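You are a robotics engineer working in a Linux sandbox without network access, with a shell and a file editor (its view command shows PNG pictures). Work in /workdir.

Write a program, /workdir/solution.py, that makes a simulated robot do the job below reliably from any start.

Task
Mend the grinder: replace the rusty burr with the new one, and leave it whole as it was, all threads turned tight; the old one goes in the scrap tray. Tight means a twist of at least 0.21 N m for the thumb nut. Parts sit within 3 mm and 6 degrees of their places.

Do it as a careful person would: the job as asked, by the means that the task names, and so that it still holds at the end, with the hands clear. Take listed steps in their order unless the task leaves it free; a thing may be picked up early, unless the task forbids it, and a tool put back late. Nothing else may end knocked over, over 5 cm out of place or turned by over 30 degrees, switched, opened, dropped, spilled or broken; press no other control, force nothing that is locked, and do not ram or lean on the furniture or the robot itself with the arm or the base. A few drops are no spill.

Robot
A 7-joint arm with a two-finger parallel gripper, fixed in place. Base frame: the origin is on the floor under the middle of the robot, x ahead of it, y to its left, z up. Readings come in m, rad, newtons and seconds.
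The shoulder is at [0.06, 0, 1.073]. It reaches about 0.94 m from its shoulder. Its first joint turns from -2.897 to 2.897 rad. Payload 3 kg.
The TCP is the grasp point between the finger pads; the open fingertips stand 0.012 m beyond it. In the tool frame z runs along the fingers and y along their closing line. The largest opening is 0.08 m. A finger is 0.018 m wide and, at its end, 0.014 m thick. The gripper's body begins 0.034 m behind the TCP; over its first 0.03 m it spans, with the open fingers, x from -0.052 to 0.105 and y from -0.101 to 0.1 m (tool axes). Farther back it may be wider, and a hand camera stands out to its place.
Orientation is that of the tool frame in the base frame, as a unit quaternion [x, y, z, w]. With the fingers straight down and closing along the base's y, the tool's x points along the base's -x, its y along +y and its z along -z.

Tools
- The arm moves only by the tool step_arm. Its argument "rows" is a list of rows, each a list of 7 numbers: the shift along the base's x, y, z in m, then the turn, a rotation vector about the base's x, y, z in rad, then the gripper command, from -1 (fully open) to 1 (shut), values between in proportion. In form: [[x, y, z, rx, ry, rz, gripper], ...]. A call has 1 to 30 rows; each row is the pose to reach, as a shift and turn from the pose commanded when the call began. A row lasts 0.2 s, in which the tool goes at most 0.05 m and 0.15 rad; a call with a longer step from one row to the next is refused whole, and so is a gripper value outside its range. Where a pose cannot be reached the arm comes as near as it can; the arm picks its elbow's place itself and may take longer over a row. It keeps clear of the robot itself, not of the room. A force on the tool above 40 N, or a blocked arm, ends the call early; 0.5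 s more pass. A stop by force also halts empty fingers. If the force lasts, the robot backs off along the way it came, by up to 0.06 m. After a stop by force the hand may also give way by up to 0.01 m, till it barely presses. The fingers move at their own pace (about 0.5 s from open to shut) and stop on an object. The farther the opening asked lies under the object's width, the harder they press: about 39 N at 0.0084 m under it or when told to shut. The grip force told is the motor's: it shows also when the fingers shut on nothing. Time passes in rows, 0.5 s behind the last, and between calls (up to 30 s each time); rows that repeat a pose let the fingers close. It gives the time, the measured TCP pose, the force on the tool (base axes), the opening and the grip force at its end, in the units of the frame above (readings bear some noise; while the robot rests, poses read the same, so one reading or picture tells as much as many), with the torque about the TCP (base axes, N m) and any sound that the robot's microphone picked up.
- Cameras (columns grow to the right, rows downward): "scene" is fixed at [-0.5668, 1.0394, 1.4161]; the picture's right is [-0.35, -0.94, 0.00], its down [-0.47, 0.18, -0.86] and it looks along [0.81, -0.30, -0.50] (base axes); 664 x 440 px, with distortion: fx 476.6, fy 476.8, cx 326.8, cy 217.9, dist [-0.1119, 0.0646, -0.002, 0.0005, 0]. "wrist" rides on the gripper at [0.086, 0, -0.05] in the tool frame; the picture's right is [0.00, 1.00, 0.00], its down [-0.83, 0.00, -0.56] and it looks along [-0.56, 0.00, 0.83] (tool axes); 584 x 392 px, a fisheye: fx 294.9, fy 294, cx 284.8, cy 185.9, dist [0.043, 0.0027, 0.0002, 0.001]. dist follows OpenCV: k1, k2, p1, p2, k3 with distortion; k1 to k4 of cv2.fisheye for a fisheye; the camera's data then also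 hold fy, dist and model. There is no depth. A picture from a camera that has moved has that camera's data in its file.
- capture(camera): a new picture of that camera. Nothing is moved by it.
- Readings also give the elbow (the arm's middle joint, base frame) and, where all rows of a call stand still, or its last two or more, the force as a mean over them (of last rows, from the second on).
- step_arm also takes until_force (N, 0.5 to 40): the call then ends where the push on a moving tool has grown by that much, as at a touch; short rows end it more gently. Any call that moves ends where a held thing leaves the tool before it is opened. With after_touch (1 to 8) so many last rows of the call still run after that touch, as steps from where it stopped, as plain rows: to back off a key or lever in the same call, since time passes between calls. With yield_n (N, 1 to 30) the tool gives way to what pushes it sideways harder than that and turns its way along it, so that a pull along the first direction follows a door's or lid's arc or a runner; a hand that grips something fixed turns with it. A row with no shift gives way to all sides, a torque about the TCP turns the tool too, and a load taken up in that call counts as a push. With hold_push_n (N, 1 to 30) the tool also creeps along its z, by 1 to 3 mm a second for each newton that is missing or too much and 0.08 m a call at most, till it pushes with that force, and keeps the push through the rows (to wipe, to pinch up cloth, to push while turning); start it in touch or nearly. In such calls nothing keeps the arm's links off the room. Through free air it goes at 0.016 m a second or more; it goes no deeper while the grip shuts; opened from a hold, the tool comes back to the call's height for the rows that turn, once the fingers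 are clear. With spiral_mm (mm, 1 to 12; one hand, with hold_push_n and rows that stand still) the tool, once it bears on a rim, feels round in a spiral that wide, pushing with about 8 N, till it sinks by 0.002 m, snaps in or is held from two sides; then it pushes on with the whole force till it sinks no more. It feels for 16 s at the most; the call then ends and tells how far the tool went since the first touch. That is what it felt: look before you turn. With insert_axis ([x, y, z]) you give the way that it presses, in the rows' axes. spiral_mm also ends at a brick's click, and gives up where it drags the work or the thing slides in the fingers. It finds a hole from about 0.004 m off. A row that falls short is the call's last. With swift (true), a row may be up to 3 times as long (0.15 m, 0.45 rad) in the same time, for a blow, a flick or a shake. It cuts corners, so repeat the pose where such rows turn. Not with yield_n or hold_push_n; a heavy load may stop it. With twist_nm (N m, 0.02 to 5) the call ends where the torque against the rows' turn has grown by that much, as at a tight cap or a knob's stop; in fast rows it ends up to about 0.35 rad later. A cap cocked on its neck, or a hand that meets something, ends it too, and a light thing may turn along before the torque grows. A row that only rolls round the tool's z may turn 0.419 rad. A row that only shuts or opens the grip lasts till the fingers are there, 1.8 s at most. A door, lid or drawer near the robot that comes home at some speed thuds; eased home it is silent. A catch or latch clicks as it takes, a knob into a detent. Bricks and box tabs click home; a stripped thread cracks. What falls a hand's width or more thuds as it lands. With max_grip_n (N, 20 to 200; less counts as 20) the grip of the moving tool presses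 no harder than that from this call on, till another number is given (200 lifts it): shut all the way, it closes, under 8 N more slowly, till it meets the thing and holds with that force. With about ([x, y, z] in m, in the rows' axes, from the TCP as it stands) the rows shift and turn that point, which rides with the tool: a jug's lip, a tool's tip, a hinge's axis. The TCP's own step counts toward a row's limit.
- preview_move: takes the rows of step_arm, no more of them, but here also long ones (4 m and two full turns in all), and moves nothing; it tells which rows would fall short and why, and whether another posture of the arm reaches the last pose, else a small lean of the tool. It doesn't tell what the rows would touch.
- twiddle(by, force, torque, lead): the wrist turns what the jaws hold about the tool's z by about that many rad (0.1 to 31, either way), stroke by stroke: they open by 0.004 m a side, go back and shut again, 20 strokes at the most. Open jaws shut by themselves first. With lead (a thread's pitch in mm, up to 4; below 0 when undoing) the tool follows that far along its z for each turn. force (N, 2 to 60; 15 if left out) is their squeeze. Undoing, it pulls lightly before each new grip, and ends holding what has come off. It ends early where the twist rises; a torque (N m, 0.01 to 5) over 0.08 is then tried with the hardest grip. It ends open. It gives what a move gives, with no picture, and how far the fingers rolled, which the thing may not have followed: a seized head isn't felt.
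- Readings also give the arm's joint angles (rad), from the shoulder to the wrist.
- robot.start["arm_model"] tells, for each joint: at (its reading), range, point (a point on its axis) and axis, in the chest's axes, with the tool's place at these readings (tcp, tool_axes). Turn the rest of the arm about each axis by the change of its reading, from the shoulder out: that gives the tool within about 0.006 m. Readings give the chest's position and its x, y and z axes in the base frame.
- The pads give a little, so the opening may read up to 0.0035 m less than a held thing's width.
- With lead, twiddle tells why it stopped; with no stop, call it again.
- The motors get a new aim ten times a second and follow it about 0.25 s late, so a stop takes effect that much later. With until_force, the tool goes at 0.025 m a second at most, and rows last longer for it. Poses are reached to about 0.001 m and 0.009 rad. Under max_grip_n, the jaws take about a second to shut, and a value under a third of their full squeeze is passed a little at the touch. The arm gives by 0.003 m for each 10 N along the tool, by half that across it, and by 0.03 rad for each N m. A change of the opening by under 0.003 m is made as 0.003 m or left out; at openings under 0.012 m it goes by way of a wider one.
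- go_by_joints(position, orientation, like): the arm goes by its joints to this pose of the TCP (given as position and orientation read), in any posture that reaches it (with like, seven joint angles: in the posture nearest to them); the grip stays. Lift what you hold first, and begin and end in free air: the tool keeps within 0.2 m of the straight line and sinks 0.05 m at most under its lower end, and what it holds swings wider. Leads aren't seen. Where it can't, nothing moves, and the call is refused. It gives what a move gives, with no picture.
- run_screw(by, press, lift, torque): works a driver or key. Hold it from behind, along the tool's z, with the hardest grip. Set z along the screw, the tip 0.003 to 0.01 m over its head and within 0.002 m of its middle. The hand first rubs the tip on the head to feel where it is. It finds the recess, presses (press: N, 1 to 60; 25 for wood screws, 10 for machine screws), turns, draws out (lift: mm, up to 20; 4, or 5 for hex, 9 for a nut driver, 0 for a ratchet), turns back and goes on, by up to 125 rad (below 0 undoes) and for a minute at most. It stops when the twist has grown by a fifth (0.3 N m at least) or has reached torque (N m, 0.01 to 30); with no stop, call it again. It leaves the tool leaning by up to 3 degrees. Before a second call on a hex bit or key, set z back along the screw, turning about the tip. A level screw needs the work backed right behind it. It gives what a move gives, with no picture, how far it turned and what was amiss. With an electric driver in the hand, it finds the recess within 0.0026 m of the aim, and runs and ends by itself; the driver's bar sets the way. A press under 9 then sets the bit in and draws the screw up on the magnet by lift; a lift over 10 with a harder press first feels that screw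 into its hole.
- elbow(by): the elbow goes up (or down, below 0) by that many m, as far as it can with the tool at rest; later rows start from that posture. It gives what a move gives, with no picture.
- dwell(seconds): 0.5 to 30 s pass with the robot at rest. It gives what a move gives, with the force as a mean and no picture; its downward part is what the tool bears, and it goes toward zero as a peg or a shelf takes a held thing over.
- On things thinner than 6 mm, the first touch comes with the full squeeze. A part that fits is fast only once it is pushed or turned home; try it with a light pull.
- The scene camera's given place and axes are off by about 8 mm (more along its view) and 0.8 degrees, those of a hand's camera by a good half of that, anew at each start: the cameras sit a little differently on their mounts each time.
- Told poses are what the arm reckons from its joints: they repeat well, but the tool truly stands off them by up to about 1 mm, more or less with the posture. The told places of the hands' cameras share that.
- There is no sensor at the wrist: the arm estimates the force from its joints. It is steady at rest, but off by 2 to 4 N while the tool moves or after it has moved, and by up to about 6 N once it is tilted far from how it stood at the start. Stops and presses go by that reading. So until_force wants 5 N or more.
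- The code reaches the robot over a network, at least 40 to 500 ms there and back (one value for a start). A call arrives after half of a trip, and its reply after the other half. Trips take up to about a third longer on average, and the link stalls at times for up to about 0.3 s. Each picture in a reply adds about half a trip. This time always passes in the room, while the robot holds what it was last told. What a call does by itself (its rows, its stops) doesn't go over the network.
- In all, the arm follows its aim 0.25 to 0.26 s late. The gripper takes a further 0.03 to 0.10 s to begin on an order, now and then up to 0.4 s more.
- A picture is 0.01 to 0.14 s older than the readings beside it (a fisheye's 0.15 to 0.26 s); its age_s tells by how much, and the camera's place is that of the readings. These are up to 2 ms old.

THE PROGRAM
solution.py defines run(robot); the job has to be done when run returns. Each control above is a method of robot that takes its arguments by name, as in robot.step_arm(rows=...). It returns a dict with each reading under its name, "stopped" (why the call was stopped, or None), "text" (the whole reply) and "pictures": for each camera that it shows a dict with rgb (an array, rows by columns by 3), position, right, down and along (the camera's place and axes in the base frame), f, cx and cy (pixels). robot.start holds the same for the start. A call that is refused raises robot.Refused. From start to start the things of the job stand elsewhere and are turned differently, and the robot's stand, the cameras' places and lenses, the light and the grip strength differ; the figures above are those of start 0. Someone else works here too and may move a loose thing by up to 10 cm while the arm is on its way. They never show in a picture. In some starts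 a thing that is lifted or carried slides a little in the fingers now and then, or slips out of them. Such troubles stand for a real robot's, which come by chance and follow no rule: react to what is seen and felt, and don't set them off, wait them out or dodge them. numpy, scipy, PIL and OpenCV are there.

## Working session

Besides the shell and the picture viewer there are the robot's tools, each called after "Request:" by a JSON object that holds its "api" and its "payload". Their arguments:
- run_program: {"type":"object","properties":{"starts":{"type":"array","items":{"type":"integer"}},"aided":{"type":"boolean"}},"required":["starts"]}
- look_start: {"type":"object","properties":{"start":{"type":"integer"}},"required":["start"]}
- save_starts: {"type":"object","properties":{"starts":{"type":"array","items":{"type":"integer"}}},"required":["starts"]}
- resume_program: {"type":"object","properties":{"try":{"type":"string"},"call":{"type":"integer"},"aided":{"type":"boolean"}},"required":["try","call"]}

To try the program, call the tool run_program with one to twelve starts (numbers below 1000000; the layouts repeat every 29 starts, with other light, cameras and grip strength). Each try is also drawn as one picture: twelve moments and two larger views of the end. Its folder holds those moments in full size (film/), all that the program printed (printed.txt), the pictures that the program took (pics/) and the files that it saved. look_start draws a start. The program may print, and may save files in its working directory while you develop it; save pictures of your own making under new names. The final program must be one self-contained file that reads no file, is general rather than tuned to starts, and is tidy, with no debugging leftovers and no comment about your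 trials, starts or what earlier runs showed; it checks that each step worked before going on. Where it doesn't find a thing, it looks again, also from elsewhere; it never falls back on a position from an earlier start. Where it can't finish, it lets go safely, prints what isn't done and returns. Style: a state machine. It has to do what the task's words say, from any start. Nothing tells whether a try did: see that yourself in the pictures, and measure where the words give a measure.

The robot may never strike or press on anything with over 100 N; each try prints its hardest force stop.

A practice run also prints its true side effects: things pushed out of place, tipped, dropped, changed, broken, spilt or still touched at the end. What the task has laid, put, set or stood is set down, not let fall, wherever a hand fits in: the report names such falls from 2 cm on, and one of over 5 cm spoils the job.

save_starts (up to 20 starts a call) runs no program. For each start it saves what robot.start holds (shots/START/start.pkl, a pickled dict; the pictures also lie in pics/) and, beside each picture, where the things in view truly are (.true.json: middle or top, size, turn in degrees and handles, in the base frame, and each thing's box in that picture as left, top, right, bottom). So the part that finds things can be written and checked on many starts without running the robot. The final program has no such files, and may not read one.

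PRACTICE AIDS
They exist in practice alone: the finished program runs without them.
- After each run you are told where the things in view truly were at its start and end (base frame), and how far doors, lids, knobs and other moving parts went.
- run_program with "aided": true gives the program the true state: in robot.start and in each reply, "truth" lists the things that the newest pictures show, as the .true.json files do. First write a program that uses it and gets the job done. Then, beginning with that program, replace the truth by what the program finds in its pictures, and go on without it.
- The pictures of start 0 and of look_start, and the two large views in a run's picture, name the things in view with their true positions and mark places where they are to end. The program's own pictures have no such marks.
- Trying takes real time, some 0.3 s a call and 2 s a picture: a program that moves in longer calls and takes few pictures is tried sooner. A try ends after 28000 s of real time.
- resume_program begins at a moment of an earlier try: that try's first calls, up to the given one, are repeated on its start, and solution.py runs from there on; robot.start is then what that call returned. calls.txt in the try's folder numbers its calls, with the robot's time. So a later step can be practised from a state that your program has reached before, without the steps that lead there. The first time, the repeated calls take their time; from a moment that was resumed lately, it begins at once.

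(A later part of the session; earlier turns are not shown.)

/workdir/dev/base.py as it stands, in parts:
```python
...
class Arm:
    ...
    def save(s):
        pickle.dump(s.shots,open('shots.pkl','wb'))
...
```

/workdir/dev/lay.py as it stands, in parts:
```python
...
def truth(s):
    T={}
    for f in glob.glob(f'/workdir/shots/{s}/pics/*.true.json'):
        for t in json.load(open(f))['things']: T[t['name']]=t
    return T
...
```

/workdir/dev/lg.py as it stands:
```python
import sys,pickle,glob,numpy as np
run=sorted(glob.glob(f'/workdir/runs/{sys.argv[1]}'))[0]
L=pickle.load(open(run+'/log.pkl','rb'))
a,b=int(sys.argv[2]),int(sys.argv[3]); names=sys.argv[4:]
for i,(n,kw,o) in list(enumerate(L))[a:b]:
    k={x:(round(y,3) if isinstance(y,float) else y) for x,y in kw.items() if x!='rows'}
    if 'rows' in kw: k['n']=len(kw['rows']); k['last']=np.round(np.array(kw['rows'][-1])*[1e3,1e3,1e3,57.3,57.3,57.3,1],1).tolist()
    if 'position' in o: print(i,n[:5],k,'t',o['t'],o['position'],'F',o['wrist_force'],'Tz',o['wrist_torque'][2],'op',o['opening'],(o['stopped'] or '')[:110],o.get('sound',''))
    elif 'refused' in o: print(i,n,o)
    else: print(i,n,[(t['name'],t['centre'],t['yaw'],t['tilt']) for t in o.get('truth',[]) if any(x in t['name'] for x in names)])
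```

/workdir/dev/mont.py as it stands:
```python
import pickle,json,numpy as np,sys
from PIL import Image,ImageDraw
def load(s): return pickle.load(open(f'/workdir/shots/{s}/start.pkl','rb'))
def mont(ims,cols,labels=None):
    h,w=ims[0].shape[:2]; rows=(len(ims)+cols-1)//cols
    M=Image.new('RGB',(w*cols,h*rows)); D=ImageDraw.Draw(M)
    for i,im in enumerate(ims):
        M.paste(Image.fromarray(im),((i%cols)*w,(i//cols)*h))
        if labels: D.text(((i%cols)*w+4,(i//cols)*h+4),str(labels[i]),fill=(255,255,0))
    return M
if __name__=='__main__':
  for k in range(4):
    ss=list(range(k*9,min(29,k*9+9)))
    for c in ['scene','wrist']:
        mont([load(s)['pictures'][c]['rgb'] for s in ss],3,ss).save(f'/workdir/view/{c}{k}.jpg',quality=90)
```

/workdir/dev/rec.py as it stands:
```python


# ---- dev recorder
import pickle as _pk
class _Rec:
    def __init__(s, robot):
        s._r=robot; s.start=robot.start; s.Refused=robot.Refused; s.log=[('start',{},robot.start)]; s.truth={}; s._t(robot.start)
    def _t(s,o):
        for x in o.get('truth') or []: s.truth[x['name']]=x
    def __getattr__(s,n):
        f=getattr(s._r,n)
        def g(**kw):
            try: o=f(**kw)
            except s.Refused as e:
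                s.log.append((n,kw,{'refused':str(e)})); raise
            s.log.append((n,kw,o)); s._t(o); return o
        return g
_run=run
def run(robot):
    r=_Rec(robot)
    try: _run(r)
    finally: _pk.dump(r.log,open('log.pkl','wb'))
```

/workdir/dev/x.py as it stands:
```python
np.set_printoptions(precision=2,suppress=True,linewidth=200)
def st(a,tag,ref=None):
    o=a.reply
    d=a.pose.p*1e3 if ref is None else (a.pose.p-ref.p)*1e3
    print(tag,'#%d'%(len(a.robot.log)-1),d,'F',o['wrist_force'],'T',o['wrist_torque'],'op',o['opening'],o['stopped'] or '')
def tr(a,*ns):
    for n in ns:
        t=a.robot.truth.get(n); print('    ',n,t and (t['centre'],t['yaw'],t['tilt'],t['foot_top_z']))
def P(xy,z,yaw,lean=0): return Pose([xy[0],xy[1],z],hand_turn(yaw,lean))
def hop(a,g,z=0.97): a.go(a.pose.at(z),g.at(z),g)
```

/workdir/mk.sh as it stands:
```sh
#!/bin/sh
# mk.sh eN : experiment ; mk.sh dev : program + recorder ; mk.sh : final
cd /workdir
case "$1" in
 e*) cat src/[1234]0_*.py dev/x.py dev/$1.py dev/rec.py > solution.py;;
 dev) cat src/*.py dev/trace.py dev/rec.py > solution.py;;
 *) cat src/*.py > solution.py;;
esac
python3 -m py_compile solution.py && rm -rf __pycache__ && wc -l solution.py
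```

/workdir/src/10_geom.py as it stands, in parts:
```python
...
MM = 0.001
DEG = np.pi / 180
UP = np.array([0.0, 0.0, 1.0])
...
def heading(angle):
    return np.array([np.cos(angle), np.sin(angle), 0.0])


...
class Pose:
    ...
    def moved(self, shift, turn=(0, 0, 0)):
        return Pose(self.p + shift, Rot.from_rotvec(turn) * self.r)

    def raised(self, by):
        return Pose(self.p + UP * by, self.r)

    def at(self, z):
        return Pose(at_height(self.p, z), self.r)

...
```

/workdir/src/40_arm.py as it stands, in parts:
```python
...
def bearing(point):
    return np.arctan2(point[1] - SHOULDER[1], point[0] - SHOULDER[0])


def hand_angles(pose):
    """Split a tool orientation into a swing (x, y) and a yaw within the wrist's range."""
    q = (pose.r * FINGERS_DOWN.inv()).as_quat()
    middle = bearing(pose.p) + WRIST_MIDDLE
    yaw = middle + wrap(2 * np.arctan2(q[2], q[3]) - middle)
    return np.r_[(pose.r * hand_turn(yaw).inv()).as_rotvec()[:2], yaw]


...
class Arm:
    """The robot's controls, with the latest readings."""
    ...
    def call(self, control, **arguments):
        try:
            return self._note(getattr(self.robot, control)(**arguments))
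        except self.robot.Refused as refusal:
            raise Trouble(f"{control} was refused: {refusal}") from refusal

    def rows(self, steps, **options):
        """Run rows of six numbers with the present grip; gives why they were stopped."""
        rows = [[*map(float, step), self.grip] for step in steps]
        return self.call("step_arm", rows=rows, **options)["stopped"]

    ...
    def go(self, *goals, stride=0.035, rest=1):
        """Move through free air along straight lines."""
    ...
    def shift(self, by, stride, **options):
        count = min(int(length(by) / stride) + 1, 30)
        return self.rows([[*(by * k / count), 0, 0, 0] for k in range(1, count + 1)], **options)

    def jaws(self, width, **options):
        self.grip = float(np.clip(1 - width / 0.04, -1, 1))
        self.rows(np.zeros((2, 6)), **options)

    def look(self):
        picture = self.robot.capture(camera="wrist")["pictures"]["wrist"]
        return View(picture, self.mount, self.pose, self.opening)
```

```bash
cd /workdir && python3 dev/lg.py 014_start17 18 42 burr | cut -c1-230; cat > dev/lv.py <<'E'
import sys,pickle,glob,cv2,numpy as np
sys.path.insert(0,'/workdir/dev')
from mont import mont
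run=sorted(glob.glob(f'/workdir/runs/{sys.argv[1]}'))[0]
L=pickle.load(open(run+'/log.pkl','rb'))
sc=float(sys.argv[2]); cols=int(sys.argv[3])
idx=[i for i in eval(sys.argv[4]) if i<len(L) and L[i][2].get('pictures')]
crop=eval(sys.argv[5]) if len(sys.argv)>5 else (0,0,584,392)
ims=[cv2.resize(cv2.resize(list(L[i][2]['pictures'].values())[-1]['rgb'],(584,392))[crop[1]:crop[3],crop[0]:crop[2]],None,fx=sc,fy=sc,interpolation=cv2.INTER_CUBIC if sc>1 else cv2.INTER_AREA) for i in idx]
mont(ims,cols,idx).save('/workdir/view/m.jpg',quality=90)
E
python3 dev/lv.py 014_start17 0.8 3 "range(0,45)"
```

```text
18 step_ {'until_force': 7, 'n': 26, 'last': [-0.0, -0.0, -103.0, 0.0, 0.0, 0.0, 1.0]} t 434.8 [0.3045, 0.6144, 0.8261] F [3.2, -3.6, 0.5] Tz 0.44 op 0.0293 stopped in row 26: the force on the tool changed by as much as was asked;
19 capture [('new burr', [0.305, 0.614, 0.819], -121.0, 0), ('ring burr', [0.28, 0.42, 0.736], -37.0, 0), ('rusty burr', [0.161, 0.481, 0.735], -18.0, 0)]
20 step_ {'n': 13, 'last': [0.0, 0.0, 98.9, 0.0, 0.0, 0.0, 1.0]} t 438.5 [0.3042, 0.6142, 0.9247] F [1.0, -3.3, -3.2] Tz 0.22 op 0.0293  
21 step_ {'n': 2, 'last': [-1.1, -0.4, 0.3, 0.0, 0.0, -0.0, 1.0]} t 439.7 [0.3032, 0.6141, 0.9254] F [1.6, -2.5, -3.1] Tz 0.19 op 0.0293  
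22 step_ {'n': 2, 'last': [-0.1, -0.2, -0.3, 0.0, 0.0, 0.0, 1.0]} t 440.8 [0.3033, 0.6141, 0.9254] F [1.6, -2.5, -3.1] Tz 0.19 op 0.0293  
23 step_ {'n': 2, 'last': [-0.2, -0.2, -0.3, 0.0, 0.0, 0.0, 1.0]} t 442.0 [0.3024, 0.613, 0.9242] F [1.4, -2.5, -2.2] Tz 0.3 op 0.0293  
24 step_ {'n': 2, 'last': [0.6, 0.6, 0.6, 0.0, 0.0, 0.0, 1.0]} t 443.1 [0.3031, 0.6143, 0.9248] F [1.1, -2.3, -3.2] Tz 0.27 op 0.0293  
25 step_ {'n': 2, 'last': [-0.0, -0.4, 0.2, 0.0, 0.0, 0.0, 1.0]} t 444.3 [0.3036, 0.6134, 0.9257] F [1.9, -1.9, -3.1] Tz 0.19 op 0.0293  
26 step_ {'until_force': 7, 'n': 26, 'last': [-0.0, -0.0, -103.0, 0.0, 0.0, 0.0, 1.0]} t 450.4 [0.3048, 0.614, 0.8261] F [4.7, -1.7, 0.1] Tz 0.23 op 0.0293 stopped in row 26: the force on the tool changed by as much as was asked; 
27 capture [('new burr', [0.305, 0.614, 0.819], -122.0, 0), ('ring burr', [0.28, 0.42, 0.736], -37.0, 0), ('rusty burr', [0.161, 0.481, 0.735], -18.0, 0)]
28 step_ {'n': 13, 'last': [0.0, 0.0, 98.9, 0.0, 0.0, 0.0, 1.0]} t 454.0 [0.3035, 0.6139, 0.9046] F [2.4, 1.0, -8.3] Tz 0.39 op 0.0053 stopped in row 12: the held thing left the tool; the commanded pose is now the measured one 
29 step_ {'n': 2, 'last': [-1.4, -1.0, 20.4, 0.4, -0.4, -0.0, 1.0]} t 455.2 [0.302, 0.6113, 0.926] F [1.3, -1.7, -17.3] Tz 0.21 op 0.0053  
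30 step_ {'n': 2, 'last': [0.1, 1.3, -0.8, -0.1, -0.0, 0.0, 1.0]} t 456.3 [0.3018, 0.6128, 0.925] F [1.6, -2.2, -17.1] Tz 0.22 op 0.0053  
31 step_ {'n': 2, 'last': [0.3, 0.1, 0.0, -0.2, -0.1, -0.1, 1.0]} t 457.5 [0.3019, 0.6128, 0.9248] F [1.5, -2.2, -17.2] Tz 0.21 op 0.0053  
32 step_ {'n': 2, 'last': [0.2, 0.1, 0.2, -0.2, 0.0, -0.1, 1.0]} t 458.6 [0.3028, 0.6128, 0.925] F [0.6, -2.7, -16.2] Tz 0.14 op 0.0053  
33 step_ {'n': 2, 'last': [-0.5, 0.1, 0.0, 0.3, -0.1, 0.0, 1.0]} t 459.8 [0.3018, 0.6132, 0.9251] F [1.2, -3.3, -18.1] Tz 0.24 op 0.0053  
34 step_ {'until_force': 7, 'n': 26, 'last': [-0.0, -0.0, -103.0, 0.0, 0.0, 0.0, 1.0]} t 462.0 [0.3026, 0.6131, 0.905] F [2.1, -1.9, -16.9] Tz 0.32 op 0.0053 stopped in row 7: the force on the tool changed by as much as was asked;
35 capture [('new burr', [0.305, 0.614, 0.819], -173.0, 0), ('ring burr', [0.28, 0.42, 0.736], -37.0, 0), ('rusty burr', [0.161, 0.481, 0.735], -18.0, 0)]
36 step_ {'n': 3, 'last': [0.0, 0.0, 20.0, 0.0, 0.0, 0.0, 1.0]} t 463.8 [0.3019, 0.6128, 0.9249] F [1.3, -2.8, -16.6] Tz 0.19 op 0.0053  
37 step_ {'n': 2, 'last': [3.3, 3.0, 0.1, -0.1, 0.2, 0.1, 1.0]} t 465.0 [0.3054, 0.6158, 0.9248] F [1.2, -2.6, -17.2] Tz 0.26 op 0.0053  
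38 step_ {'until_force': 7, 'n': 26, 'last': [-0.0, -0.0, -103.0, 0.0, 0.0, 0.0, 1.0]} t 467.2 [0.3051, 0.6156, 0.905] F [0.0, -3.6, -15.6] Tz 0.19 op 0.0053 stopped in row 7: the force on the tool changed by as much as was asked;
39 capture [('new burr', [0.307, 0.617, 0.819], -173.0, 0), ('ring burr', [0.28, 0.42, 0.736], -37.0, 0), ('rusty burr', [0.161, 0.481, 0.735], -18.0, 0)]
40 step_ {'n': 3, 'last': [0.0, 0.0, 20.0, 0.0, 0.0, 0.0, 1.0]} t 468.9 [0.305, 0.6164, 0.9252] F [1.2, -1.9, -17.9] Tz 0.18 op 0.0053  
41 step_ {'n': 2, 'last': [0.7, -0.1, -0.2, -0.0, 0.1, 0.0, 1.0]} t 470.0 [0.3061, 0.6164, 0.9243] F [1.8, -2.7, -18.0] Tz 0.32 op 0.0053  
```

View /workdir/view/m.jpg

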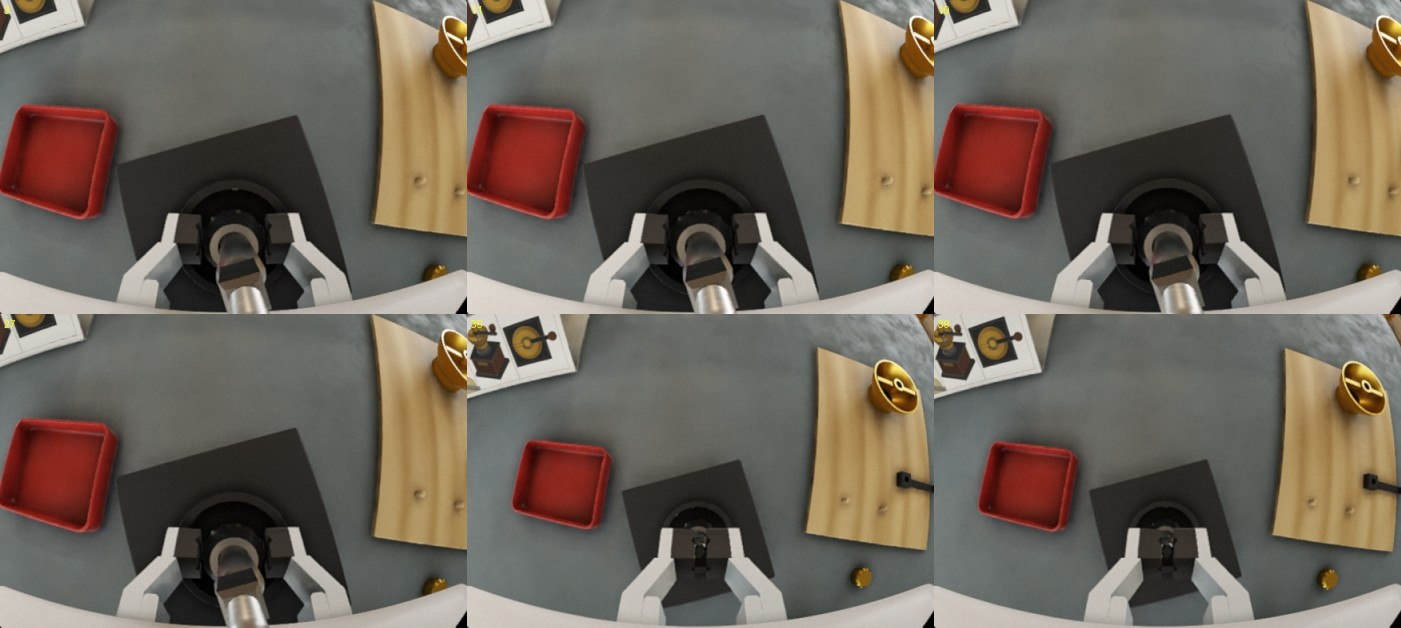

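```bash
cd /workdir && cat > dev/e9.py <<'E'
def run(robot):
    a=Arm(robot); a.grip=1.0
    G=np.array([.305,.6148]); gy=-31*DEG; A=bearing(G); L=48*DEG
    a.shift(-UP*.11,.004,until_force=7); st(a,'burr'); a.jaws(.05); a.go(a.pose.at(.94),stride=.01); a.look()
    spots=dict(nut=(0.40,0.40,.72),crank=(0.5603,0.4209,.728),hopper=(0.66,0.52,.728),ring=(0.28,0.42,.72))
    parts=[('crank',.889,gy+np.pi,0,.045,.014,.022),('hopper',.876,gy+np.pi,0,.036,.048,.022),('ring',.826,A+2.7,L,.07,.022,.05)]
    for n,z,yaw,l,w,h,d in parts[::-1]:
        s=spots[n]; g=P(s,s[2]+h,yaw-A+bearing(s),l); hop(a,g.raised(.05)); a.look(); a.jaws(w); a.go(g,stride=.006); a.jaws(d-.01); st(a,n); print(a.reply['finger_force']); a.look()
        g=P(G,z,yaw,l); hop(a,g.at(.905+h)); a.look()
        if n=='crank': break
        a.shift(-UP*(.91+h-z),.004,until_force=7); st(a,n+' in',g); a.look(); a.jaws(w); a.go(a.pose.at(.94),stride=.01); a.jaws(.08); a.look()
        tr(a,'new burr','ring burr','bean hopper','hand grinder body')
    a.call('dwell',seconds=.5); st(a,'crank over')
    ex=heading(gy); ey=np.cross(UP,ex)
    for dx,dy,da in [(0,0,0),(1,0,0),(2,0,0),(-1,0,0),(-2,0,0),(0,1,0),(0,2,0),(0,-1,0),(0,-2,0),(0,0,5),(0,0,-5),(0,0,10)]:
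        h=g.moved((ex*dx+ey*dy)*MM,UP*da*DEG).at(.918); a.go(h); f0=a.force; e0=(a.pose.p-g.p)*1e3
        s=a.shift(-UP*.033,.002,until_force=7)
        e=(a.pose.p-g.p)*1e3; f=a.force-f0; a.look()
        print(dx,dy,da,'z %.1f'%(a.pose.p[2]*1e3),'e %.1f %.1f > %.1f %.1f'%(e0@ex,e0@ey,e@ex,e@ey),'F %.1f %.1f %.1f'%(f@ex,f@ey,f[2]),[(robot.truth[n]['yaw'],robot.truth[n]['tilt']) for n in('grinder crank',)])
        if a.shift(UP*(.918-a.pose.p[2]),.008): print('lost'); break
E
./mk.sh e9
```

```text
548 solution.py
```

Request:
{"api": "resume_program", "payload": {"try": "012_start17", "call": 126, "aided": true}}

```text
start 17: the program crashed; ended at 449 s after 25 calls; force stops 0; side effects: none; picture: runs/015_start17/film.png
truly, at the start (base frame, m): hand grinder body middle [0.305, 0.615, 0.81], turned -31.0 degrees; new burr middle [0.521, 0.561, 0.743], turned -139.0 degrees; ring burr middle [0.305, 0.615, 0.82], turned -31.0 degrees; bean hopper middle [0.305, 0.615, 0.852], turned -31.0 degrees; grinder crank middle [0.342, 0.593, 0.895], turned -31.0 degrees; thumb nut middle [0.305, 0.615, 0.898], turned -31.0 degrees; rusty burr middle [0.305, 0.615, 0.819], turned -31.0 degrees; mill scrap top [0.224, 0.783, 0.724], turned -54.0 degrees
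truly, at the end (base frame, m): hand grinder body middle [0.305, 0.614, 0.81], turned -31.0 degrees; ring burr middle [0.305, 0.615, 0.82], turned -31.0 degrees; bean hopper middle [0.659, 0.519, 0.752], turned -58.0 degrees; grinder crank middle [0.582, 0.384, 0.747], turned -59.0 degrees; thumb nut middle [0.4, 0.4, 0.729], turned -56.0 degrees; rusty burr middle [0.161, 0.481, 0.735], turned -18.0 degrees; mill scrap top [0.224, 0.783, 0.724], turned -54.0 degrees; grinder parts board middle [0.583, 0.481, 0.73], turned -60.0 degrees
burr #1 [304.8 614.9 826.2] F [2.4, -3.9, -0.1] T [0.17, -0.12, 0.29] op 0.0293 stopped in row 28: the force on the tool changed by as much as was asked; the commanded pose now lies on the row's line, as far along as the tool got
ring #9 [279.9 419.9 741.2] F [2.9, -1.5, 0.0] T [-0.11, -0.08, 0.35] op 0.0485 
35.0
ring in #13 [0.4 0.6 0.4] F [1.5, -2.8, -3.4] T [0.11, -0.05, 0.24] op 0.0485 stopped in row 27: the force on the tool changed by as much as was asked; the commanded pose now lies on the row's line, as far along as the tool got
     new burr ([0.305, 0.615, 0.819], -121.0, 0, [0.804, 0.834])
     ring burr ([0.305, 0.615, 0.82], -31.0, 0, [0.804, 0.836])
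     bean hopper ([0.66, 0.52, 0.752], -58.0, 0, [0.728, 0.776])
     hand grinder body ([0.305, 0.614, 0.81], -31.0, 0, [0.72, 0.9])
hopper #23 [660.4 519.7 775.9] F [0.6, -0.9, 1.2] T [-0.04, 0.12, 0.03] op 0.0216 
43.0
Traceback (most recent call last):
  File "solution.py", line 547, in run
    try: _run(r)
         ~~~~^^^
  File "solution.py", line 515, in run
    g=P(G,z,yaw,l); hop(a,g.at(.905+h)); a.look()
                    ~~~^^^^^^^^^^^^^^^^
  File "solution.py", line 506, in hop
    def hop(a,g,z=0.97): a.go(a.pose.at(z),g.at(z),g)
                         ~~~~^^^^^^^^^^^^^^^^^^^^^^^^
  File "solution.py", line 475, in go
    raise Trouble(f"the arm did not arrive ({stopped or 'out of reach'})")
<run_path>.Trouble: the arm did not arrive (stopped in row 7: the held thing left the tool; the commanded pose is now the measured one)
```

```bash
cd /workdir && python3 dev/lg.py 015_start17 22 42 | cut -c1-230; python3 - <<'E'
import pickle
L=pickle.load(open('/workdir/runs/015_start17/log.pkl','rb'))
print(L[-1][2]['text'])
L=pickle.load(open('/workdir/runs/014_start17/log.pkl','rb'))
print(L[28][2]['text'])
E
```

```text
22 step_ {'n': 10, 'last': [0.5, -0.3, -50.1, -0.2, 0.1, -0.2, 0.1]} t 445.1 [0.6604, 0.5196, 0.7758] F [0.5, -0.8, 1.3] Tz 0.09 op 0.036  
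23 step_ {'n': 2, 'last': [0.0, 0.0, 0.0, 0.0, 0.0, 0.0, 0.7]} t 446.4 [0.6604, 0.5197, 0.7759] F [0.6, -0.9, 1.2] Tz 0.03 op 0.0216  
24 capture []
25 step_ {'n': 19, 'last': [-355.4, 95.1, 177.1, 0.2, 0.2, 27.7, 0.7]} t 448.9 [0.6562, 0.5209, 0.9682] F [0.0, 0.2, 0.9] Tz 0.04 op 0.012 stopped in row 7: the held thing left the tool; the commanded pose is now the measured one 
t: 448.9
position: [0.6562, 0.5209, 0.9682]
orientation: [0.874, -0.486, 0.003, 0.0]
wrist_force: [0.0, 0.2, 0.9]
wrist_torque: [0.0, 0.04, 0.04]
opening: 0.012
finger_force: 0.1
joint angles: [0.532, 1.038, 0.429, 0.77, -0.379, 1.388, -1.293]
elbow: [0.3099, 0.187, 1.1691]
joints allow a turn about the tool's z of: [3.491, -2.443]
chest position: [0.0001, 0.0, 1.0729]
chest axes: [[1.0, 0.0, 0.0], [0.0, 1.0, 0.0], [0.0, 0.0, 1.0]]
heard: thud
stopped in row 7: the held thing left the tool; the commanded pose is now the measured one
t: 454.0
position: [0.3035, 0.6139, 0.9046]
orientation: [0.852, 0.335, 0.375, -0.147]
wrist_force: [2.4, 1.0, -8.3]
wrist_torque: [0.22, -0.2, 0.39]
opening: 0.0053
finger_force: 44.0
joint angles: [0.773, 0.482, 0.435, 2.019, -1.904, 0.463, -1.066]
elbow: [0.1881, 0.1728, 1.318]
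joints allow a turn about the tool's z of: [3.665, -2.618]
chest position: [0.0003, 0.0002, 1.0729]
chest axes: [[1.0, 0.0, -0.0002], [0.0, 1.0, -0.0002], [0.0002, 0.0002, 1.0]]
stopped in row 12: the held thing left the tool; the commanded pose is now the measured one
```

```bash
cd /workdir && python3 - <<'E'
s=open('dev/e9.py').read()
s=s.replace("    a.shift(-UP*.11,.004,until_force=7); st(a,'burr'); a.jaws(.05); a.go(a.pose.at(.94),stride=.01); a.look()\n","    a.grip=0.7\n").replace("parts[::-1]","parts[1::-1]").replace("        s=spots[n]; g=","        if n=='crank': s=spots[n]; g=")
open('dev/e10.py','w').write(s)
E
./mk.sh e10
```

```text
548 solution.py
```

Request:
{"api": "resume_program", "payload": {"try": "015_start17", "call": 150, "aided": true}}

```text
start 17: the program ran to its end; ended at 558 s after 65 calls; force stops 0; side effects: mill crank is still touched; picture: runs/016_start17/film.png
truly, at the start (base frame, m): hand grinder body middle [0.305, 0.615, 0.81], turned -31.0 degrees; new burr middle [0.521, 0.561, 0.743], turned -139.0 degrees; ring burr middle [0.305, 0.615, 0.82], turned -31.0 degrees; bean hopper middle [0.305, 0.615, 0.852], turned -31.0 degrees; grinder crank middle [0.342, 0.593, 0.895], turned -31.0 degrees; thumb nut middle [0.305, 0.615, 0.898], turned -31.0 degrees; rusty burr middle [0.305, 0.615, 0.819], turned -31.0 degrees; mill scrap top [0.224, 0.783, 0.724], turned -54.0 degrees
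truly, at the end (base frame, m): hand grinder body middle [0.305, 0.614, 0.81], turned -31.0 degrees; new burr middle [0.305, 0.615, 0.819], turned -121.0 degrees; ring burr middle [0.305, 0.615, 0.82], turned -31.0 degrees; bean hopper middle [0.305, 0.615, 0.852], turned -30.0 degrees; grinder crank middle [0.346, 0.599, 0.923], turned -21.0 degrees; thumb nut middle [0.4, 0.4, 0.729], turned -56.0 degrees; rusty burr middle [0.161, 0.481, 0.735], turned -18.0 degrees; mill scrap top [0.224, 0.783, 0.724], turned -54.0 degrees; scrap tray middle [0.224, 0.783, 0.734], turned -54.0 degrees; grinder parts board middle [0.583, 0.481, 0.73], turned -60.0 degrees
hopper in #3 [ 0.8 -0.4  0. ] F [1.0, -0.8, -0.4] T [-0.08, 0.11, 0.08] op 0.0216 stopped in row 21: the force on the tool changed by as much as was asked; the commanded pose now lies on the row's line, as far along as the tool got
     new burr ([0.305, 0.615, 0.819], -121.0, 0, [0.804, 0.834])
     ring burr ([0.305, 0.615, 0.82], -31.0, 0, [0.804, 0.836])
     bean hopper ([0.305, 0.615, 0.852], -30.0, 0, [0.828, 0.876])
     hand grinder body ([0.305, 0.614, 0.81], -31.0, 0, [0.72, 0.9])
crank #13 [560.  421.1 742. ] F [0.4, -0.5, 1.2] T [-0.06, 0.08, 0.04] op 0.0216 
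42.7
crank over #17 [304.6 615.  918.9] F [0.4, 0.0, 0.9] T [-0.06, 0.19, 0.12] op 0.0216 
0 0 0 z 889.7 e 0.2 0.3 > 0.5 0.1 F 0.3 0.3 1.8 [(-31.0, 0)]
1 0 0 z 889.7 e 0.6 0.2 > 0.4 0.3 F -0.5 -0.3 1.2 [(-31.0, 0)]
2 0 0 z 889.8 e 1.9 -0.2 > 0.4 -0.1 F -1.2 -0.9 1.2 [(-31.0, 0)]
-1 0 0 z 901.7 e -1.3 -0.1 > -1.5 0.3 F -0.2 -0.6 1.7 [(-31.0, 0)]
-2 0 0 z 901.8 e -2.0 0.3 > -1.5 0.2 F 0.5 -0.7 2.1 [(-31.0, 0)]
0 1 0 z 899.5 e -0.1 0.5 > -0.3 0.4 F -0.2 0.5 0.3 [(-31.0, 0)]
0 2 0 z 913.2 e 0.3 1.9 > 0.1 2.2 F -0.1 0.7 1.6 [(-31.0, 0)]
0 -1 0 z 889.7 e -0.0 -0.4 > 0.0 -0.4 F 1.1 -0.7 1.8 [(-31.0, 0)]
0 -2 0 z 901.7 e -0.4 -1.7 > -0.5 -1.6 F 0.1 -1.1 1.9 [(-31.0, 0)]
0 0 5 z 889.7 e 0.2 -1.1 > 0.0 -0.2 F -0.7 -1.6 1.4 [(-26.0, 0)]
0 0 -5 z 889.6 e -0.2 -0.3 > 0.3 0.2 F 0.9 -0.0 1.4 [(-36.0, 0)]
0 0 10 z 900.0 e 0.2 -0.1 > 0.3 -0.1 F 0.1 1.4 1.5 [(-21.0, 0)]
```

```bash
cd /workdir && cat > dev/e11.py <<'E'
def run(robot):
    a=Arm(robot); a.grip=0.7
    G=np.array([.305,.6148]); gy=-31*DEG; g=P(G,.889,gy+np.pi)
    ex=heading(gy); ey=np.cross(UP,ex)
    def pr(t):
        e=(a.pose.p-g.p)*1e3; a.look(); print(t,'z %.1f'%(a.pose.p[2]*1e3),'e %.1f %.1f'%(e@ex,e@ey),a.force,a.reply['t'],[(robot.truth[n]['yaw'],robot.truth[n]['tilt']) for n in('grinder crank',)],robot.truth['hand grinder body']['centre'][:2],(a.reply['stopped'] or '')[:0 if 'changed by' in (a.reply['stopped'] or '') else 150])
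    for dx,dy,da in [(-2,0,0),(0,-2,0),(0,3,0),(0,0,10)]:
        h=g.moved((ex*dx+ey*dy)*MM,UP*da*DEG).at(.918); a.go(h)
        s=a.shift(-UP*.033,.002,until_force=7); pr((dx,dy,da))
        for k in range(2):
            if a.pose.p[2]<.892: break
            a.rows(np.zeros((2,6)),hold_push_n=8,spiral_mm=4,insert_axis=[0,0,-1]); pr('  sp')
        if a.shift(UP*(.918-a.pose.p[2]),.008): print('lost'); break
E
./mk.sh e11
```

```text
541 solution.py
```

Request:
{"api": "resume_program", "payload": {"try": "016_start17", "call": 167, "aided": true}}

```text
start 17: the program ran to its end; ended at 534 s after 28 calls; force stops 0; side effects: mill crank is still touched; picture: runs/017_start17/film.png
truly, at the start (base frame, m): hand grinder body middle [0.305, 0.615, 0.81], turned -31.0 degrees; new burr middle [0.521, 0.561, 0.743], turned -139.0 degrees; ring burr middle [0.305, 0.615, 0.82], turned -31.0 degrees; bean hopper middle [0.305, 0.615, 0.852], turned -31.0 degrees; grinder crank middle [0.342, 0.593, 0.895], turned -31.0 degrees; thumb nut middle [0.305, 0.615, 0.898], turned -31.0 degrees; rusty burr middle [0.305, 0.615, 0.819], turned -31.0 degrees; mill scrap top [0.224, 0.783, 0.724], turned -54.0 degrees
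truly, at the end (base frame, m): hand grinder body middle [0.305, 0.614, 0.81], turned -31.0 degrees; new burr middle [0.305, 0.615, 0.819], turned -121.0 degrees; ring burr middle [0.305, 0.615, 0.82], turned -31.0 degrees; bean hopper middle [0.305, 0.615, 0.852], turned -30.0 degrees; grinder crank middle [0.345, 0.595, 0.92], turned -23.0 degrees; thumb nut middle [0.4, 0.4, 0.729], turned -56.0 degrees; rusty burr middle [0.161, 0.481, 0.735], turned -18.0 degrees; mill scrap top [0.224, 0.783, 0.724], turned -54.0 degrees; scrap tray middle [0.224, 0.783, 0.734], turned -54.0 degrees; grinder parts board middle [0.583, 0.481, 0.73], turned -60.0 degrees
(-2, 0, 0) z 914.4 e -2.6 -0.3 [ 0.1 -0.2  2.6] 482.7 [(-31.0, 3)] [0.305, 0.614] 
  sp z 902.4 e -0.8 -1.5 [ 0.9 -0.8  1.5] 487.2 [(-31.0, 3)] [0.305, 0.614] stopped in row 2: it sank and bears again, or is held from two sides; the commanded pose is now the measured one
  sp z 890.7 e 0.2 -0.1 [0.8 0.  2.1] 491.8 [(-30.0, 3)] [0.305, 0.614] stopped in row 2: it sank and bears again, or is held from two sides; the commanded pose is now the measured one
(0, -2, 0) z 902.2 e -0.5 -1.5 [-0.5  0.4  2.2] 497.8 [(-31.0, 3)] [0.305, 0.614] 
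  sp z 890.8 e 0.3 -0.5 [-0.1  1.4  1.7] 501.5 [(-31.0, 3)] [0.305, 0.614] stopped in row 2: it sank and bears again, or is held from two sides; the commanded pose is now the measured one
(0, 3, 0) z 914.1 e -0.6 3.3 [-0.6 -0.2  1.3] 506.4 [(-31.0, 3)] [0.305, 0.614] 
  sp z 890.6 e 0.5 0.4 [-0.4 -0.1  2.4] 513.3 [(-31.0, 3)] [0.305, 0.614] stopped in row 2: it sank and bears again, or is held from two sides; the commanded pose is now the measured one
(0, 0, 10) z 900.7 e 0.9 -0.2 [0.2 0.3 2.6] 519.8 [(-21.0, 4)] [0.305, 0.614] 
  sp z 900.7 e 0.9 0.1 [-0.6 -1.6  2.6] 526.4 [(-22.0, 3)] [0.305, 0.614] stopped in row 2: it sank and bears again, or is held from two sides; the commanded pose is now the measured one
  sp z 901.3 e 0.7 -0.8 [1. 2. 2.] 531.8 [(-23.0, 3)] [0.305, 0.614] stopped in row 2: it sank and bears again, or is held from two sides; the commanded pose is now the measured one
```

```bash
cd /workdir && cat > dev/e12.py <<'E'
def run(robot):
    a=Arm(robot); a.grip=0.7
    G=np.array([.3052,.6147]); gy=-31*DEG; g=P(G,.889,gy+np.pi); A=bearing(G)
    a.shift(-UP*.033,.002,until_force=7)
    for k in range(2):
        if a.pose.p[2]<.892: break
        a.rows(np.zeros((2,6)),hold_push_n=8,spiral_mm=4,insert_axis=[0,0,-1])
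    st(a,'crank'); a.jaws(.045); a.go(a.pose.at(.94),stride=.01); a.jaws(.08); a.look(); tr(a,'grinder crank')
    s=(.4003,.3998); g=P(s,.734,bearing(s)); hop(a,g.raised(.05)); a.look(); a.jaws(.045); a.go(g,stride=.006); a.jaws(.018); st(a,'nut'); a.look()
    hop(a,P(G,.921,A+.8)); a.look(); a.call('dwell',seconds=.5); st(a,'over')
    a.shift(-UP*.015,.001,until_force=6); st(a,'touch'); a.look(); tr(a,'thumb nut')
    for k in range(12):
        o=a.call('twiddle',by=6.28,lead=1.0,force=25,torque=0.3); st(a,'tw'); print(o['t'],o['fingers rolled'],hand_angles(a.pose)); a.look(); tr(a,'thumb nut','grinder crank','hand grinder body')
        if o['stopped']: break
    print(o['text'])
E
./mk.sh e12
```

```text
543 solution.py
```

Request:
{"api": "resume_program", "payload": {"try": "016_start17", "call": 167, "aided": true}}

```text
start 17: the program ran to its end; ended at 901 s after 36 calls; force stops 0; side effects: none; picture: runs/018_start17/film.png
truly, at the start (base frame, m): hand grinder body middle [0.305, 0.615, 0.81], turned -31.0 degrees; new burr middle [0.521, 0.561, 0.743], turned -139.0 degrees; ring burr middle [0.305, 0.615, 0.82], turned -31.0 degrees; bean hopper middle [0.305, 0.615, 0.852], turned -31.0 degrees; grinder crank middle [0.342, 0.593, 0.895], turned -31.0 degrees; thumb nut middle [0.305, 0.615, 0.898], turned -31.0 degrees; rusty burr middle [0.305, 0.615, 0.819], turned -31.0 degrees; mill scrap top [0.224, 0.783, 0.724], turned -54.0 degrees
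truly, at the end (base frame, m): hand grinder body middle [0.305, 0.614, 0.81], turned -32.0 degrees; new burr middle [0.305, 0.615, 0.819], turned -122.0 degrees; ring burr middle [0.305, 0.615, 0.82], turned -32.0 degrees; bean hopper middle [0.305, 0.615, 0.852], turned -31.0 degrees; grinder crank middle [0.341, 0.59, 0.895], turned -35.0 degrees; thumb nut middle [0.305, 0.614, 0.898], turned -157.0 degrees; rusty burr middle [0.161, 0.481, 0.735], turned -18.0 degrees; mill scrap top [0.224, 0.783, 0.724], turned -54.0 degrees; scrap tray middle [0.224, 0.783, 0.734], turned -54.0 degrees; grinder parts board middle [0.583, 0.481, 0.73], turned -60.0 degrees
6])
     hand grinder body ([0.305, 0.614, 0.81], -31.0, 0, [0.72, 0.9])
tw #25 [305.8 614.3 910.5] F [-0.2, -0.3, 1.9] T [0.0, 0.06, 0.1] op 0.0418 
656.3 6.283 [0.01 0.01 1.99]
     thumb nut ([0.305, 0.614, 0.899], 9.0, 0, [0.89, 0.908])
     grinder crank ([0.343, 0.591, 0.893], -32.0, 4, [0.87, 0.915])
     hand grinder body ([0.305, 0.614, 0.81], -31.0, 0, [0.72, 0.9])
tw #27 [305.6 614.2 909.4] F [-0.2, -0.4, 0.6] T [-0.02, 0.2, 0.02] op 0.0418 
685.4 6.283 [0.01 0.01 1.99]
     thumb nut ([0.305, 0.614, 0.898], 9.0, 0, [0.889, 0.907])
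     grinder crank ([0.341, 0.59, 0.894], -34.0, 1, [0.874, 0.914])
     hand grinder body ([0.305, 0.614, 0.81], -31.0, 0, [0.72, 0.9])
tw #29 [305.7 614.  908.5] F [-0.1, 0.2, 0.9] T [-0.1, 0.1, 0.01] op 0.0418 
724.8 6.283 [0.02 0.01 1.75]
     thumb nut ([0.305, 0.614, 0.898], -154.0, 0, [0.889, 0.907])
     grinder crank ([0.341, 0.59, 0.895], -34.0, 0, [0.876, 0.914])
     hand grinder body ([0.305, 0.614, 0.81], -31.0, 0, [0.72, 0.9])
tw #31 [305.7 614.4 908.6] F [-0.2, 1.1, 1.1] T [-0.21, 0.1, 0.07] op 0.0422 
785.5 6.283 [ 0.01 -0.    1.32]
     thumb nut ([0.305, 0.614, 0.898], -156.0, 0, [0.889, 0.907])
     grinder crank ([0.341, 0.59, 0.895], -35.0, 0, [0.876, 0.914])
     hand grinder body ([0.305, 0.614, 0.81], -32.0, 0, [0.72, 0.9])
tw #33 [304.9 614.5 909. ] F [0.0, -0.1, 0.9] T [-0.19, 0.08, 0.13] op 0.0422 
854.6 6.283 [ 0.01 -0.    0.79]
     thumb nut ([0.305, 0.614, 0.898], -157.0, 0, [0.889, 0.907])
     grinder crank ([0.341, 0.59, 0.895], -35.0, 0, [0.876, 0.914])
     hand grinder body ([0.305, 0.614, 0.81], -32.0, 0, [0.72, 0.9])
tw #35 [305.4 614.9 909.3] F [-0.4, -0.5, 1.5] T [-0.04, -0.01, 0.05] op 0.0427 the twist at the wrist rose to the torque asked for
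901.0 3.526 [ 0.01 -0.01  1.16]
     thumb nut ([0.305, 0.614, 0.898], -157.0, 0, [0.889, 0.907])
     grinder crank ([0.341, 0.59, 0.895], -35.0, 0, [0.876, 0.914])
     hand grinder body ([0.305, 0.614, 0.81], -32.0, 0, [0.72, 0.9])
t: 901.0
position: [0.3054, 0.6149, 0.9093]
orientation: [-0.549, 0.836, 0.0, 0.005]
wrist_force: [-0.4, -0.5, 1.5]
mean force: [-0.4, -0.52, 1.54]
wrist_torque: [-0.04, -0.01, 0.05]
opening: 0.0427
finger_force: 0.1
joint angles: [1.283, 0.522, -0.103, 1.768, 0.061, 0.845, -0.007]
elbow: [0.1331, 0.2171, 1.3059]
chest position: [0.0001, 0.0, 1.0729]
chest axes: [[1.0, 0.0, 0.0], [0.0, 1.0, 0.0], [0.0, 0.0, 1.0]]
fingers rolled: 3.526
strokes: 6
stopped: the twist at the wrist rose to the torque asked for
```

```bash
cd /workdir && head -32 runs/018_start17/printed.txt | cut -c1-150; python3 dev/lg.py 018_start17 14 40 | grep -v capt| cut -c1-170;  python3 dev/lv.py 018_start17 0.8 3 "range(0,19)"
```

```text
crank #1 [305.1 614.9 891. ] F [-0.1, -1.0, 1.6] T [0.0, 0.15, 0.01] op 0.0216 stopped in row 17: the force on the tool changed by as much as was aske
     grinder crank ([0.343, 0.592, 0.892], -31.0, 5, [0.869, 0.916])
nut #10 [400.6 399.  733.6] F [0.4, -0.7, 1.2] T [-0.04, 0.16, 0.09] op 0.0269 
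over #14 [304.4 615.4 921.3] F [0.0, -0.5, 0.4] T [0.0, 0.05, 0.0] op 0.0269 
touch #15 [304.9 615.2 913.5] F [0.1, -0.9, 1.3] T [0.05, 0.17, 0.06] op 0.0269 stopped in row 13: the force on the tool changed by as much as was ask
     thumb nut ([0.304, 0.616, 0.909], 9.0, 1, [0.9, 0.918])
tw #17 [305.8 613.9 912.9] F [1.0, 0.3, -0.2] T [-0.09, 0.24, -0.02] op 0.042 
538.4 6.283 [0.01 0.   1.99]
     thumb nut ([0.305, 0.614, 0.903], 9.0, 0, [0.894, 0.912])
     grinder crank ([0.343, 0.592, 0.892], -31.0, 5, [0.869, 0.916])
     hand grinder body ([0.305, 0.614, 0.81], -31.0, 0, [0.72, 0.9])
tw #19 [305.6 614.1 911.9] F [-0.1, 0.2, 1.5] T [0.06, -0.02, 0.11] op 0.0418 
568.1 6.283 [ 0.01 -0.    1.99]
     thumb nut ([0.305, 0.614, 0.902], 9.0, 0, [0.893, 0.911])
     grinder crank ([0.343, 0.592, 0.892], -31.0, 5, [0.868, 0.916])
     hand grinder body ([0.305, 0.614, 0.81], -31.0, 0, [0.72, 0.9])
tw #21 [305.6 614.1 911.7] F [0.1, -0.2, 0.4] T [0.05, 0.1, 0.04] op 0.0418 
597.5 6.283 [0.01 0.   1.98]
     thumb nut ([0.305, 0.614, 0.901], 9.0, 0, [0.892, 0.91])
     grinder crank ([0.343, 0.592, 0.892], -31.0, 6, [0.868, 0.917])
     hand grinder body ([0.305, 0.614, 0.81], -31.0, 0, [0.72, 0.9])
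tw #23 [305.6 614.4 911. ] F [-0.8, 0.8, 1.7] T [-0.19, 0.02, 0.1] op 0.0418 
626.7 6.283 [0.01 0.   1.99]
     thumb nut ([0.305, 0.614, 0.9], 9.0, 0, [0.891, 0.909])
     grinder crank ([0.343, 0.592, 0.892], -31.0, 5, [0.868, 0.916])
     hand grinder body ([0.305, 0.614, 0.81], -31.0, 0, [0.72, 0.9])
tw #25 [305.8 614.3 910.5] F [-0.2, -0.3, 1.9] T [0.0, 0.06, 0.1] op 0.0418 
656.3 6.283 [0.01 0.01 1.99]
     thumb nut ([0.305, 0.614, 0.899], 9.0, 0, [0.89, 0.908])
     grinder crank ([0.343, 0.591, 0.893], -32.0, 4, [0.87, 0.915])
     hand grinder body ([0.305, 0.614, 0.81], -31.0, 0, [0.72, 0.9])
tw #27 [305.6 614.2 909.4] F [-0.2, -0.4, 0.6] T [-0.02, 0.2, 0.02] op 0.0418 
14 dwell {'seconds': 0.5} t 506.5 [0.3044, 0.6154, 0.9213] F [0.0, -0.5, 0.4] Tz 0.0 op 0.0269  
15 step_ {'until_force': 6, 'n': 16, 'last': [-0.0, -0.0, -15.0, 0.0, 0.0, 0.0, 0.6]} t 509.9 [0.3049, 0.6152, 0.9135] F [0.1, -0.9, 1.3] Tz 0.06 op 0.0269 stopped in row
17 twidd {'by': 6.28, 'lead': 1.0, 'force': 25, 'torque': 0.3} t 538.4 [0.3058, 0.6139, 0.9129] F [1.0, 0.3, -0.2] Tz -0.02 op 0.042  
19 twidd {'by': 6.28, 'lead': 1.0, 'force': 25, 'torque': 0.3} t 568.1 [0.3056, 0.6141, 0.9119] F [-0.1, 0.2, 1.5] Tz 0.11 op 0.0418  
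21 twidd {'by': 6.28, 'lead': 1.0, 'force': 25, 'torque': 0.3} t 597.5 [0.3056, 0.6141, 0.9117] F [0.1, -0.2, 0.4] Tz 0.04 op 0.0418  
23 twidd {'by': 6.28, 'lead': 1.0, 'force': 25, 'torque': 0.3} t 626.7 [0.3056, 0.6144, 0.911] F [-0.8, 0.8, 1.7] Tz 0.1 op 0.0418  
25 twidd {'by': 6.28, 'lead': 1.0, 'force': 25, 'torque': 0.3} t 656.3 [0.3058, 0.6143, 0.9105] F [-0.2, -0.3, 1.9] Tz 0.1 op 0.0418  
27 twidd {'by': 6.28, 'lead': 1.0, 'force': 25, 'torque': 0.3} t 685.4 [0.3056, 0.6142, 0.9094] F [-0.2, -0.4, 0.6] Tz 0.02 op 0.0418  
29 twidd {'by': 6.28, 'lead': 1.0, 'force': 25, 'torque': 0.3} t 724.8 [0.3057, 0.614, 0.9085] F [-0.1, 0.2, 0.9] Tz 0.01 op 0.0418  
31 twidd {'by': 6.28, 'lead': 1.0, 'force': 25, 'torque': 0.3} t 785.5 [0.3057, 0.6144, 0.9086] F [-0.2, 1.1, 1.1] Tz 0.07 op 0.0422  
33 twidd {'by': 6.28, 'lead': 1.0, 'force': 25, 'torque': 0.3} t 854.6 [0.3049, 0.6145, 0.909] F [0.0, -0.1, 0.9] Tz 0.13 op 0.0422  
35 twidd {'by': 6.28, 'lead': 1.0, 'force': 25, 'torque': 0.3} t 901.0 [0.3054, 0.6149, 0.9093] F [-0.4, -0.5, 1.5] Tz 0.05 op 0.0427 the twist at the wrist rose to the t
```

View /workdir/view/m.jpg

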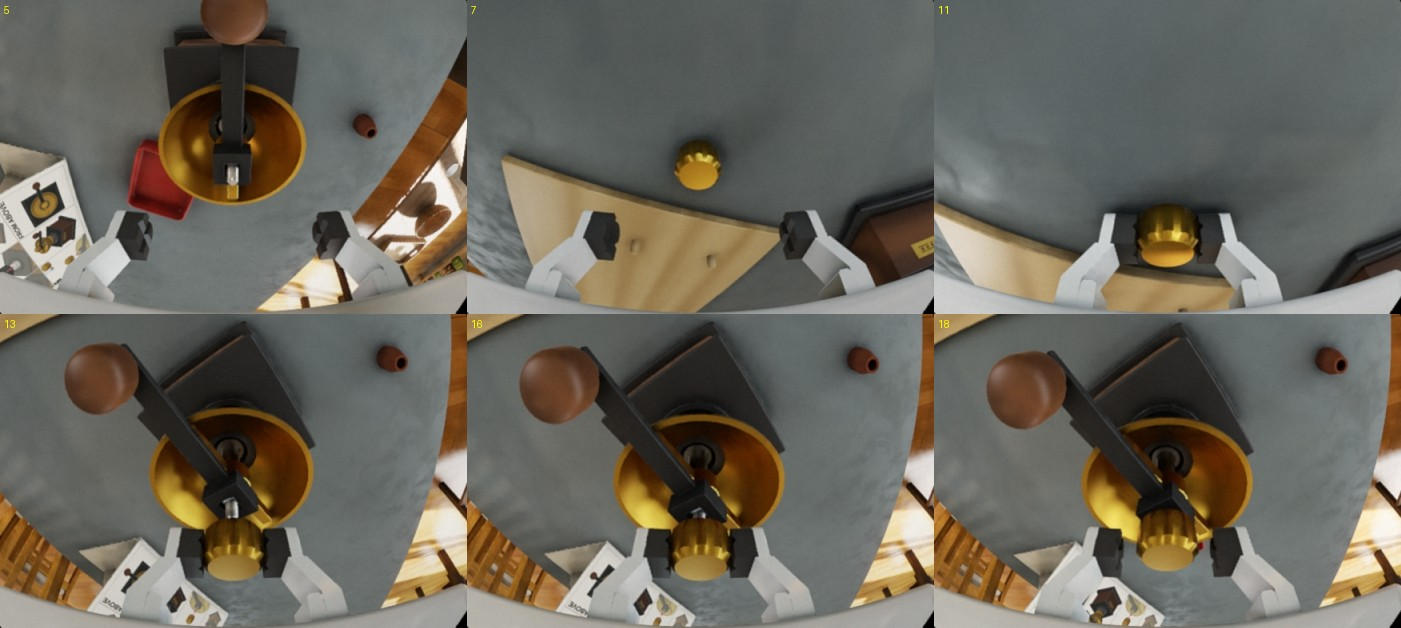

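```bash
cd /workdir && cat > dev/e13.py <<'E'
def run(robot):
    a=Arm(robot); a.grip=0.55
    def y(t): 
        a.look(); T=robot.truth; print(t,'#%d'%(len(robot.log)-1),a.pose.p*1e3,'yaw %.1f'%(hand_angles(a.pose)[2]/DEG),'Fz',a.force[2],'Tz',a.reply['wrist_torque'][2],a.opening,a.reply['finger_force'],[T[n]['yaw'] for n in('thumb nut','grinder crank','hand grinder body')],T['thumb nut']['foot_top_z'][0],(a.reply['stopped'] or '')[:50],a.reply.get('heard',''))
    a.shift(-UP*.015,.001,until_force=6); y('touch')
    if a.pose.p[2]>.911: a.rows(np.zeros((2,6)),hold_push_n=6,spiral_mm=3,insert_axis=[0,0,-1]); y('sp')
    for k in range(12):
        o=a.call('twiddle',by=12.56,lead=1.0,force=25,torque=0.3); y('tw %.1f'%o['fingers rolled'])
        if o['stopped']: break
    a.call('dwell',seconds=.5); y('open')
    a.jaws(0); y('shut')
    for k in range(10):
        a.rows([[0,0,0,0,0,-0.012]]); y('r')
E
./mk.sh e13
```

```text
541 solution.py
```

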